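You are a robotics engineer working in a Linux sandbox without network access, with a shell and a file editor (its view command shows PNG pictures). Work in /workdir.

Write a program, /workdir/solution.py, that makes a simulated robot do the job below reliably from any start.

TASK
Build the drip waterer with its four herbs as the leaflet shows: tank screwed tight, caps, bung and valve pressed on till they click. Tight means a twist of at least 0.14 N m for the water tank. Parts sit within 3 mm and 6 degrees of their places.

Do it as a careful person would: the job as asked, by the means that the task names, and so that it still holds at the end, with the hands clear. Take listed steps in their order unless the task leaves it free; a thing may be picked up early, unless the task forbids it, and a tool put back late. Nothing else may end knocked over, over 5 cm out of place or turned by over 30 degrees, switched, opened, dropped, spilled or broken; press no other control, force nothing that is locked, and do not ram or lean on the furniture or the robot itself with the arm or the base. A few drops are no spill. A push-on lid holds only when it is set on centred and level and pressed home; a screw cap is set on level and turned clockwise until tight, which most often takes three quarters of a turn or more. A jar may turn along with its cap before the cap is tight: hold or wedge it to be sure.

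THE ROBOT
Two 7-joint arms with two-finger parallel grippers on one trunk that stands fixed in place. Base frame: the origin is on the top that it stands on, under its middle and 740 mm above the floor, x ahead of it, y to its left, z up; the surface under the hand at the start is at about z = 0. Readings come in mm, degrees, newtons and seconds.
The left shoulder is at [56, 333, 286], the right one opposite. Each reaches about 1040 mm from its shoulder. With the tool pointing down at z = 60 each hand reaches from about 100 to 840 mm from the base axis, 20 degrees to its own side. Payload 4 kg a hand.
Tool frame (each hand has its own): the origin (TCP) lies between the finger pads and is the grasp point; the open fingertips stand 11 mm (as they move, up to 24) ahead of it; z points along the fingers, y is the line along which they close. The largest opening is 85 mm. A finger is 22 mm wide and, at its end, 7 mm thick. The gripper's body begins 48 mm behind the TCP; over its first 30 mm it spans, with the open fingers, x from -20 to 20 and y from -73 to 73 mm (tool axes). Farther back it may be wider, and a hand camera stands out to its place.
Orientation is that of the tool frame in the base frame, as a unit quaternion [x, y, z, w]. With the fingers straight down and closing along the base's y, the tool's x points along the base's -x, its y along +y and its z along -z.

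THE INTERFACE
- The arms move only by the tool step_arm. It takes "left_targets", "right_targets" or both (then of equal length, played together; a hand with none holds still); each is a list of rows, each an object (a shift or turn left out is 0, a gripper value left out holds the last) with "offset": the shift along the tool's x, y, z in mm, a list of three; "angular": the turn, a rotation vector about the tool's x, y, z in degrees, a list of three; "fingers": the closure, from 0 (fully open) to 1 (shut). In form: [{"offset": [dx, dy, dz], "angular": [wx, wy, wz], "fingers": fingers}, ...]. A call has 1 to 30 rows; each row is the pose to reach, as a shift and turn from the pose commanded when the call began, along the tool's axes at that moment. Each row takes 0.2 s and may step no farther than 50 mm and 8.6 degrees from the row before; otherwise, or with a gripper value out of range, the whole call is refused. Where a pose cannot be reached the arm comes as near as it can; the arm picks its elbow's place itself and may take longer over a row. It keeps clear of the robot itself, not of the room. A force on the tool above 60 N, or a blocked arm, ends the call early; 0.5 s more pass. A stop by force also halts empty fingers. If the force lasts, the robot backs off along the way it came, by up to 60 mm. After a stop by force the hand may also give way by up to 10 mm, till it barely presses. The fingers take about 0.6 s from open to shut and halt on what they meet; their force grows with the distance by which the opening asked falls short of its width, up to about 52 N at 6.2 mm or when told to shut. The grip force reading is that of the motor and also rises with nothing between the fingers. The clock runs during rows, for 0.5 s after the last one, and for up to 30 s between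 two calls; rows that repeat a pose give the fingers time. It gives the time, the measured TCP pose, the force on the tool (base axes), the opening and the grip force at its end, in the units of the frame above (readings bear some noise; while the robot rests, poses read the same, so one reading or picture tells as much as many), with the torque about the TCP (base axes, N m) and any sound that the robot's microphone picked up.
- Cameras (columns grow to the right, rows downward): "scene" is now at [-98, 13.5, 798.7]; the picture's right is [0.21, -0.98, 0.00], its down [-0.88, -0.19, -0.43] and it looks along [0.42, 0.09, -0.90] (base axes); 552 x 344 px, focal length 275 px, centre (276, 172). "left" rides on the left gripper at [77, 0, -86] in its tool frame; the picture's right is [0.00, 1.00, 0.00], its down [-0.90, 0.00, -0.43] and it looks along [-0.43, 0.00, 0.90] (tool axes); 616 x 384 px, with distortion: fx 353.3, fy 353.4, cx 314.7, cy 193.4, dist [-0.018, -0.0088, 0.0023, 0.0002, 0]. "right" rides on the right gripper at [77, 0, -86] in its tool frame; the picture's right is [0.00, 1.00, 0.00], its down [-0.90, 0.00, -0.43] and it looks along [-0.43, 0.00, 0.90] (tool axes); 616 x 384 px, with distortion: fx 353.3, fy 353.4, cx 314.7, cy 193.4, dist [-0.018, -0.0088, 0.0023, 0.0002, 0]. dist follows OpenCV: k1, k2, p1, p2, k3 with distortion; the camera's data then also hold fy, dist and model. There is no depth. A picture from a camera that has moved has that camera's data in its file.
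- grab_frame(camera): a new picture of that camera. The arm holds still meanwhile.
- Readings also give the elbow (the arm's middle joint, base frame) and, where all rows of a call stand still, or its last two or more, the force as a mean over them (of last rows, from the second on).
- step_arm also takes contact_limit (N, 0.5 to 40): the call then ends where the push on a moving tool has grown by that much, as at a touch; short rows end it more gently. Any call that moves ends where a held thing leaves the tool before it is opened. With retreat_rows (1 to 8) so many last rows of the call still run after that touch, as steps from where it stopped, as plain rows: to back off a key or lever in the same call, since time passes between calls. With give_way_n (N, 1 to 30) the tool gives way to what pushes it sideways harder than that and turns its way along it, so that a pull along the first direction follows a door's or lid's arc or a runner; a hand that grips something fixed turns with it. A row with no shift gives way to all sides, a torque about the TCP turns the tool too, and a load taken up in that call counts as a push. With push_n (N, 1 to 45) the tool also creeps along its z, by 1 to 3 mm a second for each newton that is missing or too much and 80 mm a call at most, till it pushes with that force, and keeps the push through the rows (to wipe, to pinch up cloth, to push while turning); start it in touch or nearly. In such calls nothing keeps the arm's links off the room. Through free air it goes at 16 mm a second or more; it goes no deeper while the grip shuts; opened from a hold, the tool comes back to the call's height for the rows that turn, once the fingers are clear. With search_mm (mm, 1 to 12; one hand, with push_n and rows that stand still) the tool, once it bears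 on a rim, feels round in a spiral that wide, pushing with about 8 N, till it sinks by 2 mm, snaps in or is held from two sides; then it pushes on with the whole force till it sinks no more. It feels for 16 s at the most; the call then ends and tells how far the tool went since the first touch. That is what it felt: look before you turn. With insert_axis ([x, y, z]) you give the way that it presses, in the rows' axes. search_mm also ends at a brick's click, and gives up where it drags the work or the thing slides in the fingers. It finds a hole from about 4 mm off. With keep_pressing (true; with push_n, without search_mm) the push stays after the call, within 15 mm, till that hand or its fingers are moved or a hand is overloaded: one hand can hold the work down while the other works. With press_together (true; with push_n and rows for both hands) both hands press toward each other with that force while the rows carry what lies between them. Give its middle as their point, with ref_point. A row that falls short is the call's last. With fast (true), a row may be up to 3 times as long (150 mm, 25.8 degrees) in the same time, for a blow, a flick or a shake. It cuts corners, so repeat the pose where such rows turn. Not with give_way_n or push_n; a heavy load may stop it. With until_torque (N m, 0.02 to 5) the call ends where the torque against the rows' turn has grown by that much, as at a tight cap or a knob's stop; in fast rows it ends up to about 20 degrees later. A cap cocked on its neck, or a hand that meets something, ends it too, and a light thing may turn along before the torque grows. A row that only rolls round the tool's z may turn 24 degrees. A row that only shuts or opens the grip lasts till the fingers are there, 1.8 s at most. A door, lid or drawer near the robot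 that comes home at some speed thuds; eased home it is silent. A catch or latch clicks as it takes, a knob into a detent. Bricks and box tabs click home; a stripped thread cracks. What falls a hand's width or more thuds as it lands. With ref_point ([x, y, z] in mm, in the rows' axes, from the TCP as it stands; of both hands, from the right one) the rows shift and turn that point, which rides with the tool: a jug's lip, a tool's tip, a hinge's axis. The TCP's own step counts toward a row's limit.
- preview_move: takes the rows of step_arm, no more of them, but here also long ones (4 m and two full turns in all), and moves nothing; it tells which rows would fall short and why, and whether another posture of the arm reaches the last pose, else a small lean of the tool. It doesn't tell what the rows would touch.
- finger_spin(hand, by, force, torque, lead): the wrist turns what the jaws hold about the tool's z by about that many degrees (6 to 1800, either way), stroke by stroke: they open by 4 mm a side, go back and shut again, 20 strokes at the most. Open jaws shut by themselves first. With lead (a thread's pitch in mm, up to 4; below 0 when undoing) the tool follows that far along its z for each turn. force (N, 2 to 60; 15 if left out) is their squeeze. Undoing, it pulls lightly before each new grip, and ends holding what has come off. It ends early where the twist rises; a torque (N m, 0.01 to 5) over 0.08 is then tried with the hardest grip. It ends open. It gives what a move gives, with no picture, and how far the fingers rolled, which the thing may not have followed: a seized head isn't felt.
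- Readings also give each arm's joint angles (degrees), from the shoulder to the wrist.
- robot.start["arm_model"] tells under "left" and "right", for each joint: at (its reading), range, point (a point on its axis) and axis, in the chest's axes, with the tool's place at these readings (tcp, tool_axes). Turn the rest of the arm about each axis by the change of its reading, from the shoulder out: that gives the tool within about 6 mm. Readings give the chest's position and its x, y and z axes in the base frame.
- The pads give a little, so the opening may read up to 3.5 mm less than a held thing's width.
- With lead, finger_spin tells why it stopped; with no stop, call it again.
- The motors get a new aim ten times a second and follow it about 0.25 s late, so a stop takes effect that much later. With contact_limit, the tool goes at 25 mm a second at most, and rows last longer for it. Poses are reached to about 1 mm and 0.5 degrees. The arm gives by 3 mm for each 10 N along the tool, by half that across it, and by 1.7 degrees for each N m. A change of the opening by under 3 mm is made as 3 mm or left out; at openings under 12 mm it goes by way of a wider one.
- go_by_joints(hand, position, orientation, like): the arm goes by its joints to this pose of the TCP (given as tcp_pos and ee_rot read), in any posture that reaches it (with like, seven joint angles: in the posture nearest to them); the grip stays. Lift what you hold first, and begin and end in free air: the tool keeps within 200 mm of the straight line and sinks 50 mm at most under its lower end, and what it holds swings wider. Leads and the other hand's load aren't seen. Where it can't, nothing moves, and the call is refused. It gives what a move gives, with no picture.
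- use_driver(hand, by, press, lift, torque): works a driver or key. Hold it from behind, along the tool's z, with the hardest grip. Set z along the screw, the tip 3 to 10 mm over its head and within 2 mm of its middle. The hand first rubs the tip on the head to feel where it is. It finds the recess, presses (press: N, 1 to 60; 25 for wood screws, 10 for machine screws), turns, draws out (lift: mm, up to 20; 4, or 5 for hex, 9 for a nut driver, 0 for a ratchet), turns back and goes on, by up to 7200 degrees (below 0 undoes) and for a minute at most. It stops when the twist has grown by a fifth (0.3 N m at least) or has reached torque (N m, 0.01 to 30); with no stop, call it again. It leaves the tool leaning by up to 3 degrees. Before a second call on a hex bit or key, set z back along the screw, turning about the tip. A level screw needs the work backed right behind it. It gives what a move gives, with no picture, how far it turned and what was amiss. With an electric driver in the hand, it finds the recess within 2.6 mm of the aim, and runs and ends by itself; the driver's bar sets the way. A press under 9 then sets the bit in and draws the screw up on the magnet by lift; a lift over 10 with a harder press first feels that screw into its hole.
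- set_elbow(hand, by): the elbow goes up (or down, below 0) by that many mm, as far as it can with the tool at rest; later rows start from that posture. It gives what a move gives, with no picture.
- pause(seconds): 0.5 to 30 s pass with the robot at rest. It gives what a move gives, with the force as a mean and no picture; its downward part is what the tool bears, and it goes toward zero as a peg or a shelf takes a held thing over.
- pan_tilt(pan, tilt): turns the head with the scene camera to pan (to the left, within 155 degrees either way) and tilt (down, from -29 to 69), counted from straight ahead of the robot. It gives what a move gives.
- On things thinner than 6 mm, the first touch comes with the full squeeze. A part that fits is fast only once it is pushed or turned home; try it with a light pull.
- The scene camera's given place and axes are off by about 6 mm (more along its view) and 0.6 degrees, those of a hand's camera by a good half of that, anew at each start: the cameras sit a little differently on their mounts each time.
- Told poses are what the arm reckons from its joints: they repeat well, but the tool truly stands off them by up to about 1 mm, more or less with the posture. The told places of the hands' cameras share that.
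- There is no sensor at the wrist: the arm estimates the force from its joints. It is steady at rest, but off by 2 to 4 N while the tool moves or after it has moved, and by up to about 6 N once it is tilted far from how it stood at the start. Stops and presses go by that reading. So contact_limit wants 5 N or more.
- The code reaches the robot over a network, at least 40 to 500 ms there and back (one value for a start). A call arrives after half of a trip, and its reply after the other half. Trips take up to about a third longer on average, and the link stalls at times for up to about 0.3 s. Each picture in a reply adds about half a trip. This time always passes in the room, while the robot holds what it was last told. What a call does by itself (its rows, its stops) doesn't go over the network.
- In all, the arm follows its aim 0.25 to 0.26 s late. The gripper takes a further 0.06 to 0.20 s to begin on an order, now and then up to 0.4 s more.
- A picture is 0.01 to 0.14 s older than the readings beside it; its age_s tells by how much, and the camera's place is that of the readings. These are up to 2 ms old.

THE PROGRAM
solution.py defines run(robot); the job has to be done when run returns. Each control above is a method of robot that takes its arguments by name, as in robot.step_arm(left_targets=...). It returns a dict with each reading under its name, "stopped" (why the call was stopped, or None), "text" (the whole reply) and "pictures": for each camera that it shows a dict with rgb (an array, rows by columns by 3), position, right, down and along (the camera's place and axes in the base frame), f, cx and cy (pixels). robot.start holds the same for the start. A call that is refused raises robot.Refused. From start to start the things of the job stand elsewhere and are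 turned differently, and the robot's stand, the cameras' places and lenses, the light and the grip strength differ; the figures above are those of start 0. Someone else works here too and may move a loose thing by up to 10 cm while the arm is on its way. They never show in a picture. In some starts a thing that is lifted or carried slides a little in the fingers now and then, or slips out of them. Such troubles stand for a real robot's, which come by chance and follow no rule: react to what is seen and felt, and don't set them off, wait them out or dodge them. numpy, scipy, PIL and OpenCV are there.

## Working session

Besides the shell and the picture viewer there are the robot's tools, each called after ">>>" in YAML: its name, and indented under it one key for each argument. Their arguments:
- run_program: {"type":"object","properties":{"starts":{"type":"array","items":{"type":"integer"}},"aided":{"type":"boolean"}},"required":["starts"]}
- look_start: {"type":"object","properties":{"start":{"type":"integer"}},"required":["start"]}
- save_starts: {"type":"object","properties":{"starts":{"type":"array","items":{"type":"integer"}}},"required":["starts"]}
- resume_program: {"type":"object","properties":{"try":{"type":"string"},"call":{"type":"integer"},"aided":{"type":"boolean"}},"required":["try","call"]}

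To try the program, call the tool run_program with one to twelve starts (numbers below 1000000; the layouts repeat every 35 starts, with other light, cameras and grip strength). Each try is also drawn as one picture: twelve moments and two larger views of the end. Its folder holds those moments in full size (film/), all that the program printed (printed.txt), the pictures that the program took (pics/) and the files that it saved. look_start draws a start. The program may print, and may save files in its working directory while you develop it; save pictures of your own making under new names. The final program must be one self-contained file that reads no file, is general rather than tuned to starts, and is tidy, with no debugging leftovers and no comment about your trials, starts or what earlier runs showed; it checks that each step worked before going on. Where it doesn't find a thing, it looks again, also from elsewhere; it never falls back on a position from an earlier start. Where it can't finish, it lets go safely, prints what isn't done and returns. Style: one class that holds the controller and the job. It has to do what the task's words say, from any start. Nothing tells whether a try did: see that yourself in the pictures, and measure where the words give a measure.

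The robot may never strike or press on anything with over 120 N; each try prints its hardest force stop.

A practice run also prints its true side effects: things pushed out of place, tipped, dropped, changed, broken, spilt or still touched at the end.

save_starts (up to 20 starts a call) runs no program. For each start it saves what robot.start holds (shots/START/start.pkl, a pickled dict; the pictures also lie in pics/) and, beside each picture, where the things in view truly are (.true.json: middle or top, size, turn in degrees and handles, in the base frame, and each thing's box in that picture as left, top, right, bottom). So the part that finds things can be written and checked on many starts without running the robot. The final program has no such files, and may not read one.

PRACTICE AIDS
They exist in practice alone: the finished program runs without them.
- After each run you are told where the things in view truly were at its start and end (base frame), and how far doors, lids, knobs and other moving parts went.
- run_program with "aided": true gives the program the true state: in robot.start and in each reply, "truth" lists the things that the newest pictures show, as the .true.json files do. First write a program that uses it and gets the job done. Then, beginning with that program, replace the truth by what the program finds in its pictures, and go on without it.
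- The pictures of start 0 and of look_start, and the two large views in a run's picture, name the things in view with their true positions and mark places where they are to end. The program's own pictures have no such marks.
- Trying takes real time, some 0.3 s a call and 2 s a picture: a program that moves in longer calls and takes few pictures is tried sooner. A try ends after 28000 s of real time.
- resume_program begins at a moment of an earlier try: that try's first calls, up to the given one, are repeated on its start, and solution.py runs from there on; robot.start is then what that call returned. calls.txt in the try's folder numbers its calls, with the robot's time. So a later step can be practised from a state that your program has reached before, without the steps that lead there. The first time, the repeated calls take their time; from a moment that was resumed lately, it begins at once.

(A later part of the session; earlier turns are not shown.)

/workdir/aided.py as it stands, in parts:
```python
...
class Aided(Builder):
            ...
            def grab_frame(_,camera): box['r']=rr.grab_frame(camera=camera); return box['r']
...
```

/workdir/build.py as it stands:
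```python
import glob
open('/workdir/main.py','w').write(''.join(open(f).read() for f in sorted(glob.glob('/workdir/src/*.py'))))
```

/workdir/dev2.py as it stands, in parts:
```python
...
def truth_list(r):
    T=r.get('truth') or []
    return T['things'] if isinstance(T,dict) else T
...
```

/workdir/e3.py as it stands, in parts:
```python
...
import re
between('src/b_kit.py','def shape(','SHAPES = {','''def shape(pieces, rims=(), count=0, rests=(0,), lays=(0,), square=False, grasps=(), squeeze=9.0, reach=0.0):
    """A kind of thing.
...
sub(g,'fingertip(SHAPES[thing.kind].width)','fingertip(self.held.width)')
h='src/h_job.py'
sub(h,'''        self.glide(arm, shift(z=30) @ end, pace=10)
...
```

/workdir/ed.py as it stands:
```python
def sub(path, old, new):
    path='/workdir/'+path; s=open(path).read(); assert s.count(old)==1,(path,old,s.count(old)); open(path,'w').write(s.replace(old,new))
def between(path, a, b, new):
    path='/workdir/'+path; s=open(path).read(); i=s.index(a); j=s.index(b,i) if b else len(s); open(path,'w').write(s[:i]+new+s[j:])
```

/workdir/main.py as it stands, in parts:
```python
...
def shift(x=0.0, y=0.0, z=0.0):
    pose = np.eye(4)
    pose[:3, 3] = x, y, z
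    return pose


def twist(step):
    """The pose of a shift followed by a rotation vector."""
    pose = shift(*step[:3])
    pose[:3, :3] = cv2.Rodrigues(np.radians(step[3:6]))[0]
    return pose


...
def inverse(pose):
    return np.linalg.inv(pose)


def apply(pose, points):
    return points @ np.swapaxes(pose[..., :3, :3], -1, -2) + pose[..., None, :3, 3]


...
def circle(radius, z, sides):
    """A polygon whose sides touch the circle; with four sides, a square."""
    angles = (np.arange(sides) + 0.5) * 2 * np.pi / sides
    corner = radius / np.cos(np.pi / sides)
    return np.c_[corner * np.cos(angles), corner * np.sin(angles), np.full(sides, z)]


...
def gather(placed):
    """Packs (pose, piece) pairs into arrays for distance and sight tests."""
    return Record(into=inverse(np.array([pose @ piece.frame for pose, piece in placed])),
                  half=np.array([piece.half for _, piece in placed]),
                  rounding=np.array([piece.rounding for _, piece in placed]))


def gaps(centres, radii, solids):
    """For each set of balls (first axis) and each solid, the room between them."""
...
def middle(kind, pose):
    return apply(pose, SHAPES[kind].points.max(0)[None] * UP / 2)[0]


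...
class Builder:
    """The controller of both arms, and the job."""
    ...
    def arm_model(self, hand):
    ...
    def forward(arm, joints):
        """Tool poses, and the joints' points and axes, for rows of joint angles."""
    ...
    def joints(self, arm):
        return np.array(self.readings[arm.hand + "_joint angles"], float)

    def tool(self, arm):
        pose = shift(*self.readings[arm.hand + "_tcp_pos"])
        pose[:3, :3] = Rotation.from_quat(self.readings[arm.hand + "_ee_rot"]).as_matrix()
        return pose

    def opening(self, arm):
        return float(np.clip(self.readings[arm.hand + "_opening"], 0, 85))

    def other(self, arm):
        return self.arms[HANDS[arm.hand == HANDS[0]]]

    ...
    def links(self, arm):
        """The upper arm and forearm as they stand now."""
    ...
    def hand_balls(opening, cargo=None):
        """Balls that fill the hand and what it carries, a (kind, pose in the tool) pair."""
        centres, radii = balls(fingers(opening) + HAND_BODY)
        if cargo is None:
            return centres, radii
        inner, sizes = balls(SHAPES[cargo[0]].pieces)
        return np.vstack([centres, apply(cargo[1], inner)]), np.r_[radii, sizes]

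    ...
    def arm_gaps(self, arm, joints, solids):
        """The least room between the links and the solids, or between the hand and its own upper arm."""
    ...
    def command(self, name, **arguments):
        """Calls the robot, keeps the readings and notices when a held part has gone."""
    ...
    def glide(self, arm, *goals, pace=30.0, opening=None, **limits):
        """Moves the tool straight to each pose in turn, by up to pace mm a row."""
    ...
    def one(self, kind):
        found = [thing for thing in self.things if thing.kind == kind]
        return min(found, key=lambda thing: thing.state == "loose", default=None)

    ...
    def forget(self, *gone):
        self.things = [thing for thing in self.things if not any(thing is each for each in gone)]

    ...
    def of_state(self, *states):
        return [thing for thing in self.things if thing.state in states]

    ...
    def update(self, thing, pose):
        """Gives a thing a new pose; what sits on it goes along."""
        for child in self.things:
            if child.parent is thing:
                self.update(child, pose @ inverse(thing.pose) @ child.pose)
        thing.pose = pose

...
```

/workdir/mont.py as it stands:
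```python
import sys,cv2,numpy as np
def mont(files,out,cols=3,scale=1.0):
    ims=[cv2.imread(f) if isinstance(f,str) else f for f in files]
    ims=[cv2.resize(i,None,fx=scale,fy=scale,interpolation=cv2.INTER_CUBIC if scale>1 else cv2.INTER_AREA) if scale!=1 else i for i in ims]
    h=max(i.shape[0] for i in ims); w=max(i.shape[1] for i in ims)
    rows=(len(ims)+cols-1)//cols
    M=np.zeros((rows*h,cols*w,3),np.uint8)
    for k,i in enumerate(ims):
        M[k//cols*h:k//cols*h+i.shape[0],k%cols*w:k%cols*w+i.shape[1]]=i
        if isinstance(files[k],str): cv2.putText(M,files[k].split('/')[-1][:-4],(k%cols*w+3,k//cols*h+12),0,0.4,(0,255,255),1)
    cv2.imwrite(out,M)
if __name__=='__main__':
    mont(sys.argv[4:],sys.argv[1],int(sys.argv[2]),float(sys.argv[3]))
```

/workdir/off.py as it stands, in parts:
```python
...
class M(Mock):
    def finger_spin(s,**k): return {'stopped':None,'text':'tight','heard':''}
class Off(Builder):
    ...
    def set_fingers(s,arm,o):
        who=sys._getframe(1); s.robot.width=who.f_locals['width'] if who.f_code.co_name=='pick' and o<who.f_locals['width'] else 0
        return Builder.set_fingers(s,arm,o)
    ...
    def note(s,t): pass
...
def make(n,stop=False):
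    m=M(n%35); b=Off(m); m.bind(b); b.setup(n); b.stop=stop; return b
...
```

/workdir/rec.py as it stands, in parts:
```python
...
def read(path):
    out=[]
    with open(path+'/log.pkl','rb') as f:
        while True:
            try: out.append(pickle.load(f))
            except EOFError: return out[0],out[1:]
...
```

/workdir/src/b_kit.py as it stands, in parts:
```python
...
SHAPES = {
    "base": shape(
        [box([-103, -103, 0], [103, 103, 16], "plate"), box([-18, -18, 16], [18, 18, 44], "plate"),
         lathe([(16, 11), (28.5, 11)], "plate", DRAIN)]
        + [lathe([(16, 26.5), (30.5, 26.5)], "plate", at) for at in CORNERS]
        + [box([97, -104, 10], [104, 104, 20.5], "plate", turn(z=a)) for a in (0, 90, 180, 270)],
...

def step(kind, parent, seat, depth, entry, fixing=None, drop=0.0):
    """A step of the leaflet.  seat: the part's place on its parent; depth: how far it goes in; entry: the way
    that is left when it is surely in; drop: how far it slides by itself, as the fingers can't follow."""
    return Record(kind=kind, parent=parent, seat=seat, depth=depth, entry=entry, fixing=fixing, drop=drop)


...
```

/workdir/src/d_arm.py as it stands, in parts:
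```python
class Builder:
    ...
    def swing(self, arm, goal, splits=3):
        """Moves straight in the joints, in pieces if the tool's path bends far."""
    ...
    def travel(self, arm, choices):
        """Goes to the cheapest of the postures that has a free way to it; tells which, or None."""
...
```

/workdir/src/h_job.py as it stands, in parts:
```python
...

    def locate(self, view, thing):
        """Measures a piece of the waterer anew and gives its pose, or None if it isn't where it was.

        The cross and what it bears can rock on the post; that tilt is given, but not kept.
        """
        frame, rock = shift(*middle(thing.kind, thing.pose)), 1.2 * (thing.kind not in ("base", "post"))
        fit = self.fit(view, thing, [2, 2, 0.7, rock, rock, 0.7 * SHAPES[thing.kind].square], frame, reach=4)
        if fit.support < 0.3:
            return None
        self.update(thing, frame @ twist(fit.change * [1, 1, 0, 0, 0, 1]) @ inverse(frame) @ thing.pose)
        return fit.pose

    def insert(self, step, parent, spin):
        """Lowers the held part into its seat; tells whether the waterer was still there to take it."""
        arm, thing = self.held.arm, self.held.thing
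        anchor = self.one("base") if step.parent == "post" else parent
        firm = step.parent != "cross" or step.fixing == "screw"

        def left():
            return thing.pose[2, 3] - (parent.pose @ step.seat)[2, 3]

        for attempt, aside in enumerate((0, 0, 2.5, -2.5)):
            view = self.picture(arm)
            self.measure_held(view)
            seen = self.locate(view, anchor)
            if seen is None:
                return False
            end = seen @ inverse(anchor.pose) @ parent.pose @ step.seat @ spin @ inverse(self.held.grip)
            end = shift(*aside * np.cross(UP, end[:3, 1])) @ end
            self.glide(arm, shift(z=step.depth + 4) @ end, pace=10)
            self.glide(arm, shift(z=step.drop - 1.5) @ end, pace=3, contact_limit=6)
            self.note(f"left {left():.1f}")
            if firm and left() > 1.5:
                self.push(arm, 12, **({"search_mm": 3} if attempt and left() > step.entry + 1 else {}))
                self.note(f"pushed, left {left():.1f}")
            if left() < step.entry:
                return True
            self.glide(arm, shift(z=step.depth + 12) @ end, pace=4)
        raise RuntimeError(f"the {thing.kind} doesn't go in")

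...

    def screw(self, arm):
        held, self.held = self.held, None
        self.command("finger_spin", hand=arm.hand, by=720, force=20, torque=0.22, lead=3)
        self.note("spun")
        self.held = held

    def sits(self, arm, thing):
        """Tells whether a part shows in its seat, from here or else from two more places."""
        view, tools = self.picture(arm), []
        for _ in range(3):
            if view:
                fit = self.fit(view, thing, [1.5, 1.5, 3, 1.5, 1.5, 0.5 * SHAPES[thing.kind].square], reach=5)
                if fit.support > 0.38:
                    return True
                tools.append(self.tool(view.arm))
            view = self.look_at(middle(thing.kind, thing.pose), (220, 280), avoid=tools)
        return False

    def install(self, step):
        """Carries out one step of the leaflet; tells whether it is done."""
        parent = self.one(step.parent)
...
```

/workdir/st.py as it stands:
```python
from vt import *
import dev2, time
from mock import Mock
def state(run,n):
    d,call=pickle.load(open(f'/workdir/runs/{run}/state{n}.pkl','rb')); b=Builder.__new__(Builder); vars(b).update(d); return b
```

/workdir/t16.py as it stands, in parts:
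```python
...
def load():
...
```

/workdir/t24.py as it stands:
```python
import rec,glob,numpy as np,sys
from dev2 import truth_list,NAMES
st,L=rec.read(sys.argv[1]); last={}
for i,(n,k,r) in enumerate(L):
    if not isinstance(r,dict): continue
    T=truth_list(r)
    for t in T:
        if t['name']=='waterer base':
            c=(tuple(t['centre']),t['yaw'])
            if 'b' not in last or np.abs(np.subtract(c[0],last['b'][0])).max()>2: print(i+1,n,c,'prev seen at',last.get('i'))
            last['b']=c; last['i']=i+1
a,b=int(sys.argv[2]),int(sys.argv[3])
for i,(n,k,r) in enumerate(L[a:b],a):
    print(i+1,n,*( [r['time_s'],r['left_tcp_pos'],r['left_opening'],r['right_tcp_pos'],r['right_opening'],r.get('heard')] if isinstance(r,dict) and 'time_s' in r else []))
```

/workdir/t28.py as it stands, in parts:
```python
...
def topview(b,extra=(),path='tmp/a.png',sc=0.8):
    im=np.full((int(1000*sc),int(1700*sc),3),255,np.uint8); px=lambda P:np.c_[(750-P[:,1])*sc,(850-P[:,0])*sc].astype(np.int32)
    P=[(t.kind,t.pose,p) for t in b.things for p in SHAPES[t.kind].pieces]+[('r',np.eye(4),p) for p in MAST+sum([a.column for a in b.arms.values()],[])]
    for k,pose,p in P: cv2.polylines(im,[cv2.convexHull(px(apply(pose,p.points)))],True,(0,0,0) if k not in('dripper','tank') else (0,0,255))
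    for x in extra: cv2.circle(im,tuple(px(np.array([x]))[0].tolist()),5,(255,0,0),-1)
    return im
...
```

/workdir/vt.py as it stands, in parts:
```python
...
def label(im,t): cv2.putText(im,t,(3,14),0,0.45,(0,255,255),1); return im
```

```bash
cd /workdir; cat > e1.py <<'E'
from ed import *
between('src/h_job.py','    def screw(','    def sits(','''    def screw(self, arm):
        """Turns the held part till it is tight; if it jams at once, it is taken off again."""
        held, self.held, rolled = self.held, None, 0
        for _ in range(5):
            reply = self.command("finger_spin", hand=arm.hand, by=900, force=20, torque=TIGHT, lead=PITCH)
            rolled += reply["fingers rolled"]
            if "torque asked" in (reply["stopped"] or ""):
                break
        else:
            raise RuntimeError(f"the {held.thing.kind} doesn't get tight")
        self.note(f"spun {rolled}")
        if rolled < 270:
            self.command("finger_spin", hand=arm.hand, by=-rolled - 90, force=20, lead=-PITCH)
            self.set_fingers(arm, held.width - SHAPES[held.thing.kind].squeeze)
            self.held = held
            self.glide(arm, shift(z=30) @ self.tool(arm), pace=5)
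            raise RuntimeError(f"the {held.thing.kind} sat askew on its thread")
        self.held = held

''')
sub('src/b_kit.py','''def step(kind,''','''TIGHT, PITCH = 0.28, 2.0


def step(kind,''')
sub('src/h_job.py','''        anchor = self.one("base") if step.parent == "post" else parent
''','')
sub('src/h_job.py','''            seen = self.locate(view, anchor)
            if seen is None:
                return False
            end = seen @ inverse(anchor.pose) @ parent.pose @ step.seat @ spin @ inverse(self.held.grip)
''','''            seen = self.locate(view, parent)
            if seen is None:
                return False
            end = seen @ step.seat @ spin @ inverse(self.held.grip)
''')
between('src/h_job.py','    def locate(','    def insert(','''    def locate(self, view, thing):
        """Measures a piece of the waterer anew, by what bears it if it is hidden; None if it isn't where it was.

        The cross and what it bears can rock on the post; that tilt is in the pose given, but isn't kept.
        """
        frame, rock = shift(*middle(thing.kind, thing.pose)), 1.2 * (thing.kind != "base")
        if thing.kind != "post":
            fit = self.fit(view, thing, [2, 2, 0.7, rock, rock, 0.7 * SHAPES[thing.kind].square], frame, reach=4)
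            if fit.support > 0.3:
                self.update(thing, frame @ twist(fit.change * [1, 1, 0, 0, 0, 1]) @ inverse(frame) @ thing.pose)
                return fit.pose
        seen = self.locate(view, thing.parent) if thing.parent else None
        return None if seen is None else seen @ inverse(thing.parent.pose) @ thing.pose

''')
sub('off.py',"def finger_spin(s,**k): return {'stopped':None,'text':'tight','heard':''}","pass")
E
python3 e1.py; python3 build.py; cat t28.py; python3 t24.py runs/021_start2 0 0 | head; python3 - <<'E'
from vt import *
st,L=rec.read('runs/021_start2')
for n in range(622,632):
    name,k,r=L[n-1]
    if name=='grab_frame': print(n,name,[(t['centre'],t['yaw']) for t in (r['truth']['things'] if isinstance(r['truth'],dict) else r['truth']) if t['name']=='waterer base'])
    elif not isinstance(r,str): h=k.get('hand','left'); print(n,name,h,r[h+'_tcp_pos'],r[h+'_elbow'],r[h+'_wrist_force'],r['stopped'],[(t['centre'],t['yaw']) for t in (r['truth']['things'] if isinstance(r['truth'],dict) else r['truth']) if t['name']=='waterer base'])
E
```

```text
from st import *
def topview(b,extra=(),path='tmp/a.png',sc=0.8):
    im=np.full((int(1000*sc),int(1700*sc),3),255,np.uint8); px=lambda P:np.c_[(750-P[:,1])*sc,(850-P[:,0])*sc].astype(np.int32)
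    P=[(t.kind,t.pose,p) for t in b.things for p in SHAPES[t.kind].pieces]+[('r',np.eye(4),p) for p in MAST+sum([a.column for a in b.arms.values()],[])]
    for k,pose,p in P: cv2.polylines(im,[cv2.convexHull(px(apply(pose,p.points)))],True,(0,0,0) if k not in('dripper','tank') else (0,0,255))
    for x in extra: cv2.circle(im,tuple(px(np.array([x]))[0].tolist()),5,(255,0,0),-1)
    return im
if __name__=='__main__':
  ims=[]
  for run,n in(('018_start5',7),('018_start0',15)):
    b=state(run,n); st=STEPS[n]; goal=shift(z=st.drop)@b.one(st.parent).pose@st.seat
    for th in b.loose(st.kind):
        for arm in b.arms.values():
            sol=b.solids(arm,[th],parked=False); out=''
            for lean in range(-165,181,15):
                f=spun(th.kind,th.pose,lean)
                if len(f):
                    g,sh=hold(th.kind,lean,[above_bench(f[0])]); p=sh>.3 and b.descents(arm,th.kind,f@g,HOVER,sol)
                    out+=f' {lean}:{p.cost.min():.0f}' if p else ''
            print(th.pose[:3,3],arm.hand,out)
    for arm in b.arms.values():
        out=''; sol=b.solids(arm,[th],parked=False)
        for lean in range(-90,91,15):
            f=spun(th.kind,goal,lean); g,sh=hold(th.kind,lean,[(UP,SHAPES[th.kind].reach)]); p=sh>.3 and b.descents(arm,th.kind,f@g,45,sol)
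            out+=f' {lean}:{p.cost.min():.0f}' if p else ''
        print('place',arm.hand,out)
    ims.append(topview(b,list(b.clearings(th,goal)),sc=0.55))
  cv2.imwrite('tmp/a.png',np.vstack(ims))
1 pan_tilt ((309.0, 50.0, 22.0), -90.0) prev seen at None
628 go_by_joints ((287.0, 19.0, 22.0), -72.0) prev seen at 627
622 go_by_joints right [480.3, 1.3, 284.5] [221.0, -248.2, 666.0] [-0.8, 0.1, 1.5] None [([309.0, 50.0, 22.0], -90.0)]
623 go_by_joints right [223.8, 362.4, 185.3] [328.8, -35.9, 422.2] [-1.3, 0.1, 1.5] None [([309.0, 50.0, 22.0], -90.0)]
624 grab_frame [([309.0, 50.0, 22.0], -90.0)]
625 go_by_joints right [286.0, 258.0, 87.2] [349.0, -39.0, 379.9] [-2.2, 0.2, 0.7] None [([309.0, 50.0, 22.0], -90.0)]
626 go_by_joints right [127.6, 169.8, 175.4] [383.0, -94.9, 417.8] [-2.0, 0.6, 1.5] None [([309.0, 50.0, 22.0], -90.0)]
627 grab_frame [([309.0, 50.0, 22.0], -90.0)]
628 go_by_joints right [233.1, -103.6, 224.6] [135.0, -371.0, 698.1] [-0.1, 0.6, 2.0] None [([287.0, 19.0, 22.0], -72.0)]
629 go_by_joints right [233.4, -103.3, 174.9] [188.1, -371.1, 685.0] [0.5, -0.5, 0.9] None [([287.0, 19.0, 22.0], -72.0)]
630 grab_frame [([287.0, 19.0, 22.0], -72.0)]
631 go_by_joints right [233.7, -353.7, 225.1] [103.1, -337.1, 703.9] [-1.8, -0.6, -0.9] None [([287.0, 19.0, 22.0], -72.0)]
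```

```bash
cd /workdir; cat > t35.py <<'E'
from st import *
st,L=rec.read('runs/021_start2'); b=state('021_start2',15); arm=b.arms['right']
b.readings.update(L[625][2]); q0=b.joints(arm); q1=np.array(L[627][1]['like']); q2=np.array(L[627][2]['right_joint angles']); print(q0,q1,q2,L[625][2]['time_s'],L[626][2]['time_s'],L[627][2]['time_s'])
sol=gather([(t.pose,p) for t in b.of_state('seated')+[b.one('base')] for p in SHAPES[t.kind].pieces])
Q=np.linspace(q0,q1,12); T=b.forward(arm,Q)[0]; hand=b.hand_balls(85)
print(np.c_[T[:,:3,3],T[:,:3,2],gaps(apply(T,hand[0]),hand[1],sol).min(1),b.arm_gaps(arm,Q,sol)].round(1))
print([(t.kind,t.pose[:3,3].round().tolist()) for t in b.of_state('seated')][4:8])
E
python3 t35.py; grep -n "\[62[0-9]\]" runs/021_start2/log.txt | cut -c1-200; grep -n "REFUSED" runs/021_start2/log.txt | cut -c1-260 | head
```

```text
128:   REFUSED go_by_joints it found no way there; nothing moved
129:   REFUSED go_by_joints it found no way there; nothing movedTraceback (most recent call last):
  File "/workdir/t35.py", line 3, in <module>
    b.readings.update(L[625][2]); q0=b.joints(arm); q1=np.array(L[627][1]['like']); q2=np.array(L[627][2]['right_joint angles']); print(q0,q1,q2,L[625][2]['time_s'],L[626][2]['time_s'],L[627][2]['time_s'])
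                                                                                                                                                                     ~~~~~~~~~^^^^^^^^^^
KeyError: 'time_s'
```

```bash
cd /workdir; sed -i "s/,L\[626\]\[2\]\['time_s'\]//" t35.py; python3 t35.py; sed -n 626,629p runs/021_start2/calls.txt
```

```text
[ 37.8  72.5 -96.2  81.4  58.9  89.   57.6] [-22.4  12.6 -64.5 120.   -7.4  55.7  97.6] [-22.3  12.5 -64.3 120.1  -7.6  55.6  98. ] 1560.8 1566.8
[[ 127.8  170.1  175.1   -0.3    0.    -1.    70.4  158.2]
 [ 147.4  142.5  193.3   -0.3    0.    -1.    63.9  204.1]
 [ 164.   112.6  207.2   -0.3    0.    -1.    68.8  214.6]
 [ 177.6   81.7  217.4   -0.3    0.    -1.    53.8  215. ]
 [ 188.3   51.   224.6   -0.3    0.    -1.    41.6  209.2]
 [ 196.4   21.4  229.3   -0.3    0.    -1.    46.5  203.8]
 [ 202.4   -6.1  232.    -0.3    0.    -1.    48.3  198.9]
 [ 207.1  -30.9  233.    -0.3    0.1   -1.    28.3  190.3]
 [ 211.5  -52.7  232.6   -0.3    0.1   -1.    20.1  180.8]
 [ 216.8  -71.6  231.    -0.3    0.1   -1.    21.9  172.3]
 [ 223.9  -88.2  228.3   -0.3    0.2   -1.    31.   164.6]
 [ 233.6 -103.6  224.8   -0.2    0.2   -1.    44.9  157.7]]
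[('herb', [368.0, 107.0, 16.0]), ('herb', [369.0, -9.0, 16.0]), ('herb', [252.0, 106.0, 16.0]), ('dripper', [250.0, 106.0, 142.0])]
626 1566.8 s go_by_joints
627 1568.5 s go_by_joints
628 1568.9 s grab_frame
629 1574.2 s go_by_joints
```

```bash
cd /workdir; cat > exp8.py <<'E'
from dev2 import *
def run(robot):
    d,n=pickle.load(open('/workdir/runs/021_start2/state15.pkl','rb')); b=Builder.__new__(Builder); vars(b).update(d); b.robot=robot; b.readings.update(robot.pause(seconds=0.5)); arm=b.arms['right']
    q0=b.joints(arm); q1=np.array([-22.4,12.6,-64.5,120.,-7.4,55.7,97.6]); print(q0)
    def go(tag,q):
        t=b.readings['time_s']; T=b.forward(arm,q[None])[0][0]
        r=b.command('go_by_joints',hand='right',position=list(T[:3,3]),like=list(q),orientation=list(Rotation.from_matrix(T[:3,:3]).as_quat()))
        print(tag,'dt %.1f'%(r['time_s']-t),r['right_tcp_pos'],r['right_wrist_force'],[(t['centre'],t['yaw']) for t in truth_list(r) if t['name'] in('waterer base','pipe cross')])
    Q=np.linspace(q0,q1,7)
    for q in Q[1:]: go('fwd',q)
    for q in Q[-2::-2]: go('back',q)
    go('back',q0); go('whole',q1)
E
```

```text
(no output)
```

>>> resume_program:
  try: "021_start2"
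  call: 628
  aided: true

```text
start 2: the program ran to its end; ended at 1582 s after 12 calls; force stops 0; side effects: none; picture: runs/027_start2/film.png
truly, at the start (base frame, mm): waterer base middle [309.0, 50.0, 22.0], turned -90.0 degrees; square post middle [462.0, -255.0, 79.0], turned -90.0 degrees; pipe cross middle [317.0, 294.0, 21.0], turned -1.0 degrees; potted herb middle [52.0, -116.0, 42.0], turned -7.0 degrees; dripper middle [446.0, 100.0, 6.0], turned 139.0 degrees; potted herb middle [104.0, 59.0, 42.0], turned -163.0 degrees; dripper middle [240.0, -286.0, 6.0], turned 160.0 degrees; potted herb middle [298.0, -108.0, 42.0], turned -82.0 degrees; dripper middle [342.0, -200.0, 6.0], turned -171.0 degrees; potted herb middle [222.0, -205.0, 42.0], turned -166.0 degrees; dripper middle [508.0, -273.0, 6.0], turned 59.0 degrees; tank strainer middle [517.0, 329.0, 16.0], turned 4.0 degrees; tank lid middle [450.0, 203.0, 15.0], turned -87.0 degrees; dripper cap middle [323.0, -349.0, 10.0], turned 6.0 degrees; dripper cap middle [158.0, -239.0, 10.0], turned -15.0 degrees; dripper cap middle [292.0, -196.0, 10.0], turned 108.0 degrees
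truly, at the end (base frame, mm): waterer base middle [309.0, 50.0, 22.0], turned -90.0 degrees; square post middle [309.0, 50.0, 91.0], turned 0.0 degrees; pipe cross middle [309.0, 50.0, 169.0], turned 0.0 degrees; potted herb middle [250.0, 109.0, 58.0], turned -40.0 degrees; potted herb middle [367.0, -8.0, 58.0], turned 136.0 degrees; potted herb middle [367.0, 108.0, 58.0], turned -84.0 degrees; potted herb middle [251.0, -8.0, 58.0], turned -167.0 degrees; dripper middle [367.0, -7.0, 168.0], turned 125.0 degrees; tank strainer middle [517.0, 329.0, 16.0], turned 4.0 degrees; tank lid middle [450.0, 203.0, 15.0], turned -87.0 degrees; dripper cap middle [367.0, 108.0, 189.0], turned 127.0 degrees; dripper cap middle [367.0, -8.0, 189.0], turned -116.0 degrees; dripper cap middle [251.0, -8.0, 189.0], turned 64.0 degrees; water tank middle [377.0, 307.0, 50.0], turned 30.0 degrees; air valve middle [333.0, -266.0, 9.0], turned 158.0 degrees; drain bung middle [231.0, 50.0, 31.0], turned 112.0 degrees
[-14.3  19.4 -59.1 125.6  -1.3  44.6  92.6]
fwd dt 1.2 [235.2, -104.0, 183.6] [-1.5, -0.8, 1.2] []
fwd dt 1.2 [235.9, -104.3, 191.6] [-1.1, -1.6, 0.5] []
fwd dt 1.2 [235.8, -104.1, 200.2] [-1.0, -0.3, 3.7] []
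fwd dt 1.2 [235.4, -104.4, 208.6] [-0.8, -0.5, 3.0] []
fwd dt 1.2 [235.6, -103.6, 216.9] [-0.7, -1.8, 1.1] []
fwd dt 1.2 [234.4, -103.5, 225.1] [-1.0, 0.0, -0.2] []
back dt 1.2 [235.2, -103.5, 216.6] [0.2, -2.0, 1.2] []
back dt 1.4 [235.4, -104.3, 199.8] [-0.3, -0.3, 1.2] []
back dt 1.3 [235.4, -104.2, 183.1] [-1.5, -1.4, 2.1] []
back dt 1.2 [233.5, -104.1, 175.5] [-0.2, -1.8, 1.9] []
whole dt 1.7 [234.7, -103.4, 225.2] [-0.3, -1.8, 0.8] []
```

```bash
cd /workdir; cat > exp8.py <<'E'
from dev2 import *
def run(robot):
    d,n=pickle.load(open('/workdir/runs/021_start2/state15.pkl','rb')); b=Builder.__new__(Builder); vars(b).update(d); b.robot=robot; b.readings.update(robot.pause(seconds=0.5)); arm=b.arms['right']
    q0=b.joints(arm); q1=np.array([-22.4,12.6,-64.5,120.,-7.4,55.7,97.6]); print(q0)
    def go(tag,q):
        t=b.readings['time_s']; T=b.forward(arm,q[None])[0][0]
        r=b.command('go_by_joints',hand='right',position=list(T[:3,3]),like=list(q),orientation=list(Rotation.from_matrix(T[:3,:3]).as_quat()))
        print(tag,'dt %.1f'%(r['time_s']-t),r['right_tcp_pos'],[(t['centre'],t['yaw']) for t in truth_list(robot.grab_frame(camera='scene')) if t['name'] in('waterer base',)])
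    for k in range(3): go('fwd',q1); go('back',q0)
E
grep -c . runs/021_start2/calls.txt; python3 - <<'E'
import sys; sys.path.insert(0,'/workdir')
from vt import *
st,L=rec.read('/workdir/runs/021_start2')
print([(n+1,x[2]['time_s']) for n,x in enumerate(L) if 622<n<630 and x[0]!='grab_frame'])
E
sed -n 622,627p runs/021_start2/calls.txt
```

```text
921
[(625, 1557.6), (626, 1560.8), (628, 1566.8), (629, 1568.5)]
622 1554.5 s grab_frame
623 1557.6 s go_by_joints
624 1560.8 s go_by_joints
625 1561.2 s grab_frame
626 1566.8 s go_by_joints
627 1568.5 s go_by_joints
```

>>> resume_program:
  try: "021_start2"
  call: 625
  aided: true

```text
start 2: the program ran to its end; ended at 1592 s after 13 calls; force stops 0; side effects: none; picture: runs/028_start2/film.png
truly, at the start (base frame, mm): waterer base middle [309.0, 50.0, 22.0], turned -90.0 degrees; square post middle [462.0, -255.0, 79.0], turned -90.0 degrees; pipe cross middle [317.0, 294.0, 21.0], turned -1.0 degrees; potted herb middle [52.0, -116.0, 42.0], turned -7.0 degrees; dripper middle [446.0, 100.0, 6.0], turned 139.0 degrees; potted herb middle [104.0, 59.0, 42.0], turned -163.0 degrees; dripper middle [240.0, -286.0, 6.0], turned 160.0 degrees; potted herb middle [298.0, -108.0, 42.0], turned -82.0 degrees; dripper middle [342.0, -200.0, 6.0], turned -171.0 degrees; potted herb middle [222.0, -205.0, 42.0], turned -166.0 degrees; dripper middle [508.0, -273.0, 6.0], turned 59.0 degrees; tank strainer middle [517.0, 329.0, 16.0], turned 4.0 degrees; tank lid middle [450.0, 203.0, 15.0], turned -87.0 degrees; dripper cap middle [323.0, -349.0, 10.0], turned 6.0 degrees; dripper cap middle [158.0, -239.0, 10.0], turned -15.0 degrees; dripper cap middle [292.0, -196.0, 10.0], turned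 108.0 degrees
truly, at the end (base frame, mm): waterer base middle [289.0, 22.0, 22.0], turned -73.0 degrees; square post middle [289.0, 22.0, 91.0], turned 17.0 degrees; pipe cross middle [289.0, 22.0, 169.0], turned 15.0 degrees; potted herb middle [215.0, 62.0, 58.0], turned -23.0 degrees; potted herb middle [361.0, -18.0, 58.0], turned 153.0 degrees; potted herb middle [327.0, 94.0, 58.0], turned -67.0 degrees; potted herb middle [250.0, -49.0, 58.0], turned -151.0 degrees; tank strainer middle [517.0, 329.0, 16.0], turned 4.0 degrees; tank lid middle [450.0, 203.0, 15.0], turned -87.0 degrees; dripper cap middle [329.0, 93.0, 189.0], turned 136.0 degrees; dripper cap middle [360.0, -19.0, 189.0], turned -103.0 degrees; dripper cap middle [248.0, -49.0, 189.0], turned 79.0 degrees; dripper cap middle [217.0, 62.0, 190.0], turned -7.0 degrees; water tank middle [376.0, 307.0, 50.0], turned 29.0 degrees; drain bung middle [214.0, 0.0, 31.0], turned 129.0 degrees; corked cutting middle [226.0, 525.0, 55.0], turned -90.0 degrees
[ 37.9  72.4 -95.9  81.1  58.5  89.1  57.7]
fwd dt 4.5 [233.8, -103.1, 224.5] [([289.0, 22.0, 22.0], -73.0)]
back dt 4.9 [127.1, 169.8, 174.9] [([289.0, 22.0, 22.0], -73.0)]
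fwd dt 4.8 [233.1, -103.2, 224.4] [([289.0, 22.0, 22.0], -73.0)]
back dt 5.1 [127.4, 170.2, 175.1] [([289.0, 22.0, 22.0], -73.0)]
fwd dt 5.3 [233.6, -103.5, 225.2] [([289.0, 22.0, 22.0], -73.0)]
back dt 5.1 [127.3, 170.2, 175.1] [([289.0, 22.0, 22.0], -73.0)]
```

```bash
cd /workdir; cat > t35.py <<'E'
from st import *
rows=[]
for run in ('021_start2','021_start0'):
    st,L=rec.read('runs/'+run); b=state(run,15); b.readings.update(st); prev=None
    for n,(name,k,r) in enumerate(L):
        if name=='go_by_joints':
            arm=b.arms[k['hand']]; q0=b.joints(arm); q1=np.array(k['like']); Q=np.linspace(q0,q1,16); T=b.forward(arm,Q)[0]; hand=b.hand_balls(b.opening(arm)); o=b.other(arm)
            own={'mast':[(np.eye(4),p) for p in MAST],'head':[(np.eye(4),p) for p in HEAD_ROOM],'cols':[(np.eye(4),p) for a in b.arms.values() for p in a.column],'other':[(np.eye(4),p) for p in b.links(o)]+[(b.tool(o),p) for p in HAND_BODY]}
            cl=[min(gaps(apply(T,hand[0]),hand[1],gather(s)).min(),b.arm_gaps(arm,Q,gather(s)).min() if key!='cols' else 999) for key,s in own.items()]
            tcp=T[:,:3,3]; ln=np.linalg.norm(np.diff(tcp,axis=0),axis=1).sum()
            rows.append([int(run[-1]),n+1,np.abs(q1-q0).max(),ln,(r['time_s']-b.readings['time_s']) if not isinstance(r,str) else -1,prev=='go_by_joints',*cl,np.linalg.norm(tcp-np.linspace(tcp[0],tcp[-1],16),axis=1).max()])
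        if not isinstance(r,str) and name!='grab_frame': b.readings.update(r)
        prev=name
R=np.array(rows); np.save('tmp/R.npy',R); np.set_printoptions(precision=1)
print(R[(R[:,4]<0)|((R[:,0]==2)&(R[:,1]==628))])
G=R[(R[:,5]>0)&(R[:,4]>0)]; print(len(R),len(G))
for lo,hi in((0,10),(10,20),(20,40),(40,60),(60,90),(90,130),(130,400)):
    g=G[(G[:,2]>=lo)&(G[:,2]<hi)]; print(lo,hi,len(g),np.percentile(g[:,4]-g[:,2]/20,[0,10,25,50,75,90,100]))
E
python3 t35.py
```

```text
[[  2.  262.   32.5 365.7  -1.    1.  268.2 201.  303.9 268.2  42.3]
 [  2.  265.   32.4 333.8  -1.    1.  278.6 154.7 329.  278.6  42.4]
 [  2.  628.   66.3 307.4   6.    0.  109.9  67.7  45.2  41.1  44.8]]
704 300
0 10 22 [0.7 0.8 0.9 1.1 1.2 1.4 1.9]
10 20 36 [0.7 0.8 0.9 1.1 1.2 1.7 2.3]
20 40 110 [0.4 0.6 0.8 1.  1.1 1.6 2.6]
40 60 84 [0.2 0.6 0.8 1.  1.1 1.3 2. ]
60 90 42 [-0.1  0.4  0.7  0.9  1.1  1.3  1.8]
90 130 6 [0.1 0.3 0.4 0.5 0.8 1.  1.1]Traceback (most recent call last):
  File "/workdir/t35.py", line 18, in <module>
    g=G[(G[:,2]>=lo)&(G[:,2]<hi)]; print(lo,hi,len(g),np.percentile(g[:,4]-g[:,2]/20,[0,10,25,50,75,90,100]))
                                                      ~~~~~~~~~~~~~^^^^^^^^^^^^^^^^^^^^^^^^^^^^^^^^^^^^^^^^^
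    return _quantile_unchecked(
        a, q, axis, out, overwrite_input, method, keepdims, weights)
    return _ureduce(a,
                    func=_quantile_ureduce_func,
    ...<5 lines>...
                    overwrite_input=overwrite_input,
                    method=method)
    r = func(a, **kwargs)
    result = _quantile(arr,
                       quantiles=q,
    ...<2 lines>...
                       out=out,
                       weights=wgt)
    slices_having_nans = np.isnan(arr[-1, ...])
                                  ~~~^^^^^^^^^
IndexError: index -1 is out of bounds for axis 0 with size 0
```

```bash
cd /workdir; cat > t36.py <<'E'
from st import *
np.set_printoptions(precision=0)
import glob
for run in sorted(glob.glob('runs/01[4-9]_*')+glob.glob('runs/021_*')):
    try: st,L=rec.read(run)
    except Exception: continue
    if 'arm_model' not in st or not any(isinstance(x[2],str) for x in L): continue
    b=Builder.__new__(Builder); b.readings=dict(st); b.arms={h:b.arm_model(h) for h in HANDS}
    for n,(name,k,r) in enumerate(L):
        if name=='go_by_joints' and isinstance(r,str):
            arm=b.arms[k['hand']]; q0=b.joints(arm); q1=np.array(k['like']); Q=np.linspace(q0,q1,5); T,P,_=b.forward(arm,Q)
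            print(run,n+1,k['hand'],r[:40],'\n q',q0,q1,'\n tcp',T[:,:3,3].round().tolist(),'\n z',T[[0,-1],:3,2].round(1).tolist(),'elbow',P[[0,-1],3].round().tolist(), 'next',[(x[0],isinstance(x[2],str)) for x in L[n+1:n+4]])
        if not isinstance(r,str) and name!='grab_frame': b.readings.update(r)
E
python3 t36.py | cut -c1-250 | head -40
```

```text
runs/018_start0 267 right it found no way there; nothing moved 
 q [ 52.  29.  66. 137.  94. -41. -70.] [ 26.  30.   3. 112.  29.  17. -77.] 
 tcp [[447.0, -243.0, 124.0], [526.0, -245.0, 131.0], [573.0, -236.0, 136.0], [585.0, -212.0, 132.0], [559.0, -165.0, 125.0]] 
 z [[0.4, 0.2, -0.9], [0.4, 0.0, -0.9]] elbow [[197.0, -169.0, 650.0], [249.0, -244.0, 652.0]] next [('go_by_joints', False), ('go_by_joints', False), ('go_by_joints', False)]
runs/021_start2 262 right it found no way there; nothing moved 
 q [-31.  24. -32. 109.  64.  26. 120.] [-32.  14. -46. 104.  91.  -7. 125.] 
 tcp [[622.0, -448.0, 240.0], [665.0, -390.0, 296.0], [688.0, -322.0, 353.0], [690.0, -248.0, 407.0], [672.0, -173.0, 454.0]] 
 z [[0.6, -0.2, -0.8], [0.8, 0.4, -0.4]] elbow [[198.0, -420.0, 673.0], [140.0, -389.0, 695.0]] next [('go_by_joints', False), ('go_by_joints', False), ('go_by_joints', True)]
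runs/021_start2 265 right it found no way there; nothing moved 
 q [-31.  14. -45. 104.  88.  -7. 128.] [-34.   5. -61.  99. 118. -39. 129.] 
 tcp [[673.0, -174.0, 452.0], [638.0, -101.0, 490.0], [587.0, -36.0, 514.0], [526.0, 17.0, 522.0], [460.0, 56.0, 517.0]] 
 z [[0.8, 0.4, -0.4], [0.4, 0.8, -0.4]] elbow [[140.0, -386.0, 695.0], [81.0, -354.0, 705.0]] next [('go_by_joints', False), ('go_by_joints', False), ('go_by_joints', False)]
```

```bash
cd /workdir; cat > exp8.py <<'E'
from dev2 import *
def run(robot):
    d,n=pickle.load(open('/workdir/runs/021_start2/state15.pkl','rb')); b=Builder.__new__(Builder); vars(b).update(d); b.robot=robot; b.readings.update(robot.pause(seconds=0.5)); arm=b.arms['right']
    q0=b.joints(arm); q1=np.array([-22.4,12.6,-64.5,120.,-7.4,55.7,97.6]); print(q0,b.tool(b.other(arm))[:3,3],b.readings['left_elbow'])
    def go(tag,q):
        b.command('pause',seconds=0.5); t=b.readings['time_s']; T=b.forward(arm,q[None])[0][0]
        r=b.command('go_by_joints',hand='right',position=list(T[:3,3]),like=list(q),orientation=list(Rotation.from_matrix(T[:3,:3]).as_quat()))
        print(tag,'dt %.1f'%(r['time_s']-t),r['right_tcp_pos'],[(t['centre'],t['yaw']) for t in truth_list(robot.grab_frame(camera='scene')) if t['name'] in('waterer base',)])
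    Q=np.linspace(q0,q1,7)
    for q in Q[1:]: go('fwd',q)
    for q in Q[[4,2,0]]: go('back',q)
    for q in Q[[3,6]]: go('fwd',q)
    go('back',q0)
E
```

```text
(no output)
```

>>> resume_program:
  try: "021_start2"
  call: 625
  aided: true

```text
start 2: the program ran to its end; ended at 1614 s after 37 calls; force stops 0; side effects: none; picture: runs/029_start2/film.png
truly, at the start (base frame, mm): waterer base middle [309.0, 50.0, 22.0], turned -90.0 degrees; square post middle [462.0, -255.0, 79.0], turned -90.0 degrees; pipe cross middle [317.0, 294.0, 21.0], turned -1.0 degrees; potted herb middle [52.0, -116.0, 42.0], turned -7.0 degrees; dripper middle [446.0, 100.0, 6.0], turned 139.0 degrees; potted herb middle [104.0, 59.0, 42.0], turned -163.0 degrees; dripper middle [240.0, -286.0, 6.0], turned 160.0 degrees; potted herb middle [298.0, -108.0, 42.0], turned -82.0 degrees; dripper middle [342.0, -200.0, 6.0], turned -171.0 degrees; potted herb middle [222.0, -205.0, 42.0], turned -166.0 degrees; dripper middle [508.0, -273.0, 6.0], turned 59.0 degrees; tank strainer middle [517.0, 329.0, 16.0], turned 4.0 degrees; tank lid middle [450.0, 203.0, 15.0], turned -87.0 degrees; dripper cap middle [323.0, -349.0, 10.0], turned 6.0 degrees; dripper cap middle [158.0, -239.0, 10.0], turned -15.0 degrees; dripper cap middle [292.0, -196.0, 10.0], turned 108.0 degrees
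truly, at the end (base frame, mm): waterer base middle [309.0, 50.0, 22.0], turned -90.0 degrees; square post middle [309.0, 50.0, 91.0], turned 0.0 degrees; pipe cross middle [309.0, 50.0, 169.0], turned 0.0 degrees; potted herb middle [250.0, 109.0, 58.0], turned -40.0 degrees; potted herb middle [367.0, -8.0, 58.0], turned 136.0 degrees; potted herb middle [367.0, 108.0, 58.0], turned -84.0 degrees; potted herb middle [251.0, -8.0, 58.0], turned -167.0 degrees; tank strainer middle [517.0, 329.0, 16.0], turned 4.0 degrees; tank lid middle [450.0, 203.0, 15.0], turned -87.0 degrees; dripper cap middle [367.0, 108.0, 189.0], turned 120.0 degrees; dripper cap middle [367.0, -8.0, 189.0], turned -119.0 degrees; dripper cap middle [251.0, -8.0, 189.0], turned 64.0 degrees; dripper cap middle [251.0, 109.0, 190.0], turned -32.0 degrees; drain bung middle [231.0, 50.0, 31.0], turned 112.0 degrees; corked cutting middle [226.0, 525.0, 55.0], turned -90.0 degrees; corked cutting middle [286.0, 525.0, 55.0], turned -90.0 degrees
[ 37.9  72.4 -95.9  81.1  58.5  89.1  57.7] [210.7 589.5 515.7] [-141.0, 465.9, 630.1]
fwd dt 1.8 [161.2, 117.1, 205.4] [([309.0, 50.0, 22.0], -90.0)]
fwd dt 1.7 [185.1, 61.5, 223.2] [([309.0, 50.0, 22.0], -90.0)]
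fwd dt 1.6 [198.8, 7.7, 231.8] [([309.0, 50.0, 22.0], -90.0)]
fwd dt 1.7 [208.5, -37.7, 233.2] [([309.0, 50.0, 22.0], -90.0)]
fwd dt 1.7 [217.5, -73.9, 231.3] [([309.0, 50.0, 22.0], -90.0)]
fwd dt 1.7 [233.3, -103.2, 225.0] [([309.0, 50.0, 22.0], -90.0)]
back dt 2.4 [208.4, -37.6, 233.5] [([309.0, 50.0, 22.0], -90.0)]
back dt 2.9 [185.5, 61.4, 222.6] [([309.0, 50.0, 22.0], -90.0)]
back dt 2.2 [127.6, 169.6, 174.5] [([309.0, 50.0, 22.0], -90.0)]
fwd dt 2.7 [199.8, 7.4, 231.2] [([309.0, 50.0, 22.0], -90.0)]
fwd dt 2.8 [233.9, -103.8, 225.0] [([309.0, 50.0, 22.0], -90.0)]
back dt 4.3 [127.8, 169.4, 174.7] [([309.0, 50.0, 22.0], -90.0)]
```

```bash
cd /workdir; for r in $(ls -d runs/00[1-6]_*); do echo $r $(wc -l < $r/calls.txt) $(ls $r/film | sed 's/.png//' | tr '\n' ' '); done | head -8; head -12 runs/001_*/calls.txt | head -14; ls runs/028_start2/film; cat > t37.py <<'E'
from st import *
rows=[]
run='021_start2'
st,L=rec.read('runs/'+run); b=state(run,15); b.readings.update(st)
for n,(name,k,r) in enumerate(L):
    if name=='go_by_joints' and not isinstance(r,str) and L[n-1][0]=='go_by_joints':
        arm=b.arms[k['hand']]; q0=b.joints(arm); q1=np.array(k['like']); T=b.forward(arm,np.linspace(q0,q1,16))[0]; seg=np.linalg.norm(np.diff(T[:,:3,3],axis=0),axis=1)
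        rows.append([n+1,r['time_s']-b.readings['time_s'],np.abs(q1-q0).max(),np.linalg.norm(q1-q0),seg.sum(),*np.abs(q1-q0)])
    if not isinstance(r,str) and name!='grab_frame': b.readings.update(r)
R=np.array(rows)
for cols in ([2],[3],[4],[2,3,4]):
    A=np.c_[np.ones(len(R)),R[:,cols]]; w=np.ones(len(R))
    for _ in range(20): x=np.linalg.lstsq(A*w[:,None],R[:,1]*w,rcond=None)[0]; e=R[:,1]-A@x; w=1/np.sqrt(1+(e/.15)**2)
    print(cols,np.array2string(x,precision=4),np.array2string(np.percentile(e,[0,10,25,50,75,90,100]),precision=2))
E
python3 t37.py
```

```text
runs/003_start1
runs/004_start0 28 00_0s 01_7s 02_7s 03_12s 04_12s 05_18s 06_18s 07_24s 08_24s 09_29s 10_29s 11_32s
runs/005_start0 59 00_0s 01_6s 02_13s 03_24s 04_31s 05_37s 06_44s 07_52s 08_57s 09_69s 10_74s 11_78s
runs/006_start8 163 00_0s 01_28s 02_47s 03_76s 04_96s 05_118s 06_135s 07_167s 08_203s 09_244s 10_297s 11_343s
00_751s.png
01_834s.png
02_927s.png
03_978s.png
04_1091s.png
05_1212s.png
06_1347s.png
07_1497s.png
08_1571s.png
09_1576s.png
10_1587s.png
11_1592s.png
[2] [1.1663 0.0469] [-0.54 -0.2  -0.09  0.02  0.15  0.52  1.49]
[3] [1.2337 0.0276] [-1.05 -0.29 -0.14  0.03  0.26  0.66  1.64]
[4] [1.539 0.004] [-1.53 -0.49 -0.24  0.06  0.73  1.44  3.13]
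[2, 3, 4] [ 1.1652  0.0498 -0.0017  0.    ] [-0.5  -0.2  -0.1   0.02  0.14  0.51  1.5 ]bash: runs/003_start1/calls.txt: No such file or directory
ls: cannot access 'runs/003_start1/film': No such file or directory
head: cannot open 'runs/001_*/calls.txt' for reading: No such file or directory
```

```bash
cd /workdir; cat > e1.py <<'E'
from ed import *
between('src/d_arm.py','    def swing(','    def travel(','''    def swing(self, arm, goal, stride=140):
        """Moves straight in the joints, in short pieces, as only their ends are sure to lie on that line."""
        start = self.joints(arm)
        tcp = self.forward(arm, np.linspace(start, goal, 11))[0][:, :3, 3]
        length = np.linalg.norm(np.diff(tcp, axis=0), axis=1).sum() / (2 if tcp[:, 2].min() > 400 else 1)
        count = int(max(length, 2 * np.abs(goal - start).max()) / stride) + 1
        for joints in np.linspace(start, goal, count + 1)[1:]:
            tool = self.forward(arm, joints[None])[0][0]
            try:
                reply = self.command("go_by_joints", hand=arm.hand, position=list(tool[:3, 3]), like=list(joints),
                                     orientation=list(Rotation.from_matrix(tool[:3, :3]).as_quat()))
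            except self.robot.Refused as refusal:
                if stride < 30:
                    raise RuntimeError(f"a move was refused: {refusal}") from refusal
                self.swing(arm, joints, stride / 2.5)
            else:
                wanted, reached = self.forward(arm, np.array([joints, self.joints(arm)]))[1]
                if reply["stopped"] or np.abs(wanted - reached).max() > 60:
                    raise RuntimeError(f"a move fell short: {reply['stopped']}")

''')
E
python3 e1.py; python3 build.py; cat mock.py; cat > t38.py <<'E'
from t28 import *
import off
ims=[]
for n,pts in ((5,[(219,-302)]),(8,[(92,-498),(367,-760)]),(11,[(54,-203)]),(12,[(496,-222)]),(13,[(108,-16)]),(14,[(110,0),(168,-312)]),(16,[(31,-252)]),(21,[(131,126),(21,-82)]),(29,[(52,-193)])):
    b=off.make(n); b.forget(*[t for t in b.things if hasattr(t,'fake')]); im=topview(b,sc=0.8)
    for p in pts: cv2.circle(im,(int((750-p[1])*.8),int((850-p[0])*.8)),32,(255,0,0),1)
    cy=np.mean([p[1] for p in pts]); c=int(np.clip((750-cy)*.8,260,1100)); ims.append(label(np.ascontiguousarray(im[130:760,c-260:c+260]),str(n)))
mont(ims,'tmp/a.png',3,0.8)
E
python3 t38.py
```

```text
"""kinematic stand-in for offline planner tests"""
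from main import *
import lib0, json, time
def post_of(s):
    T=json.load(open(f'/workdir/shots/{s%35}/pics/000_scene.true.json'))['things']
    return np.array([t for t in T if 'post' in t['name']][0]['centre'])*[1,1,0]
class Mock:
    class Refused(Exception): pass
    def __init__(s,start): s.start=lib0.load(start); s.t=0; s.n=0; s.pics=0
    def bind(s,b): s.b=b
    def out(s,arm,q):
        T=s.b.forward(arm,q[None])[0][0]; h=arm.hand; s.n+=1
        return {h+'_joint angles':list(q),h+'_tcp_pos':list(T[:3,3]),h+'_ee_rot':list(Rotation.from_matrix(T[:3,:3]).as_quat()),'stopped':None,'text':''}
    def pan_tilt(s,**k): return {}
    def go_by_joints(s,hand,like,**k):
        arm=s.b.arms[hand]; s.t+=0.5+np.abs(np.array(like)-s.b.joints(arm)).max()/20; return s.out(arm,np.array(like))
    def step_arm(s,**k):
        h='left' if 'left_targets' in k else 'right'; arm=s.b.arms[h]; q=s.b.joints(arm)[None]; T=s.b.tool(arm); r={}
        for row in k[h+'_targets']:
            q,ok=s.b.follow(arm,q,(T@twist(np.r_[row.get('offset',[0,0,0]),row.get('angular',[0,0,0])].astype(float)))[None]); s.t+=0.2
            if 'fingers' in row: r[h+'_opening']=max(85*(1-row['fingers']),getattr(s,'width',0))
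        s.t+=0.5; return {**s.out(arm,q[0]),**r}
    def grab_frame(s,camera):
        p=dict(s.start['pictures'][camera]); s.pics+=1
        if camera!='scene':
            C=s.b.tool(s.b.arms[camera])@CAMERA; p.update(position=C[:3,3],right=C[:3,0],down=C[:3,1],along=C[:3,2])
        return {'pictures':{camera:p}}
```

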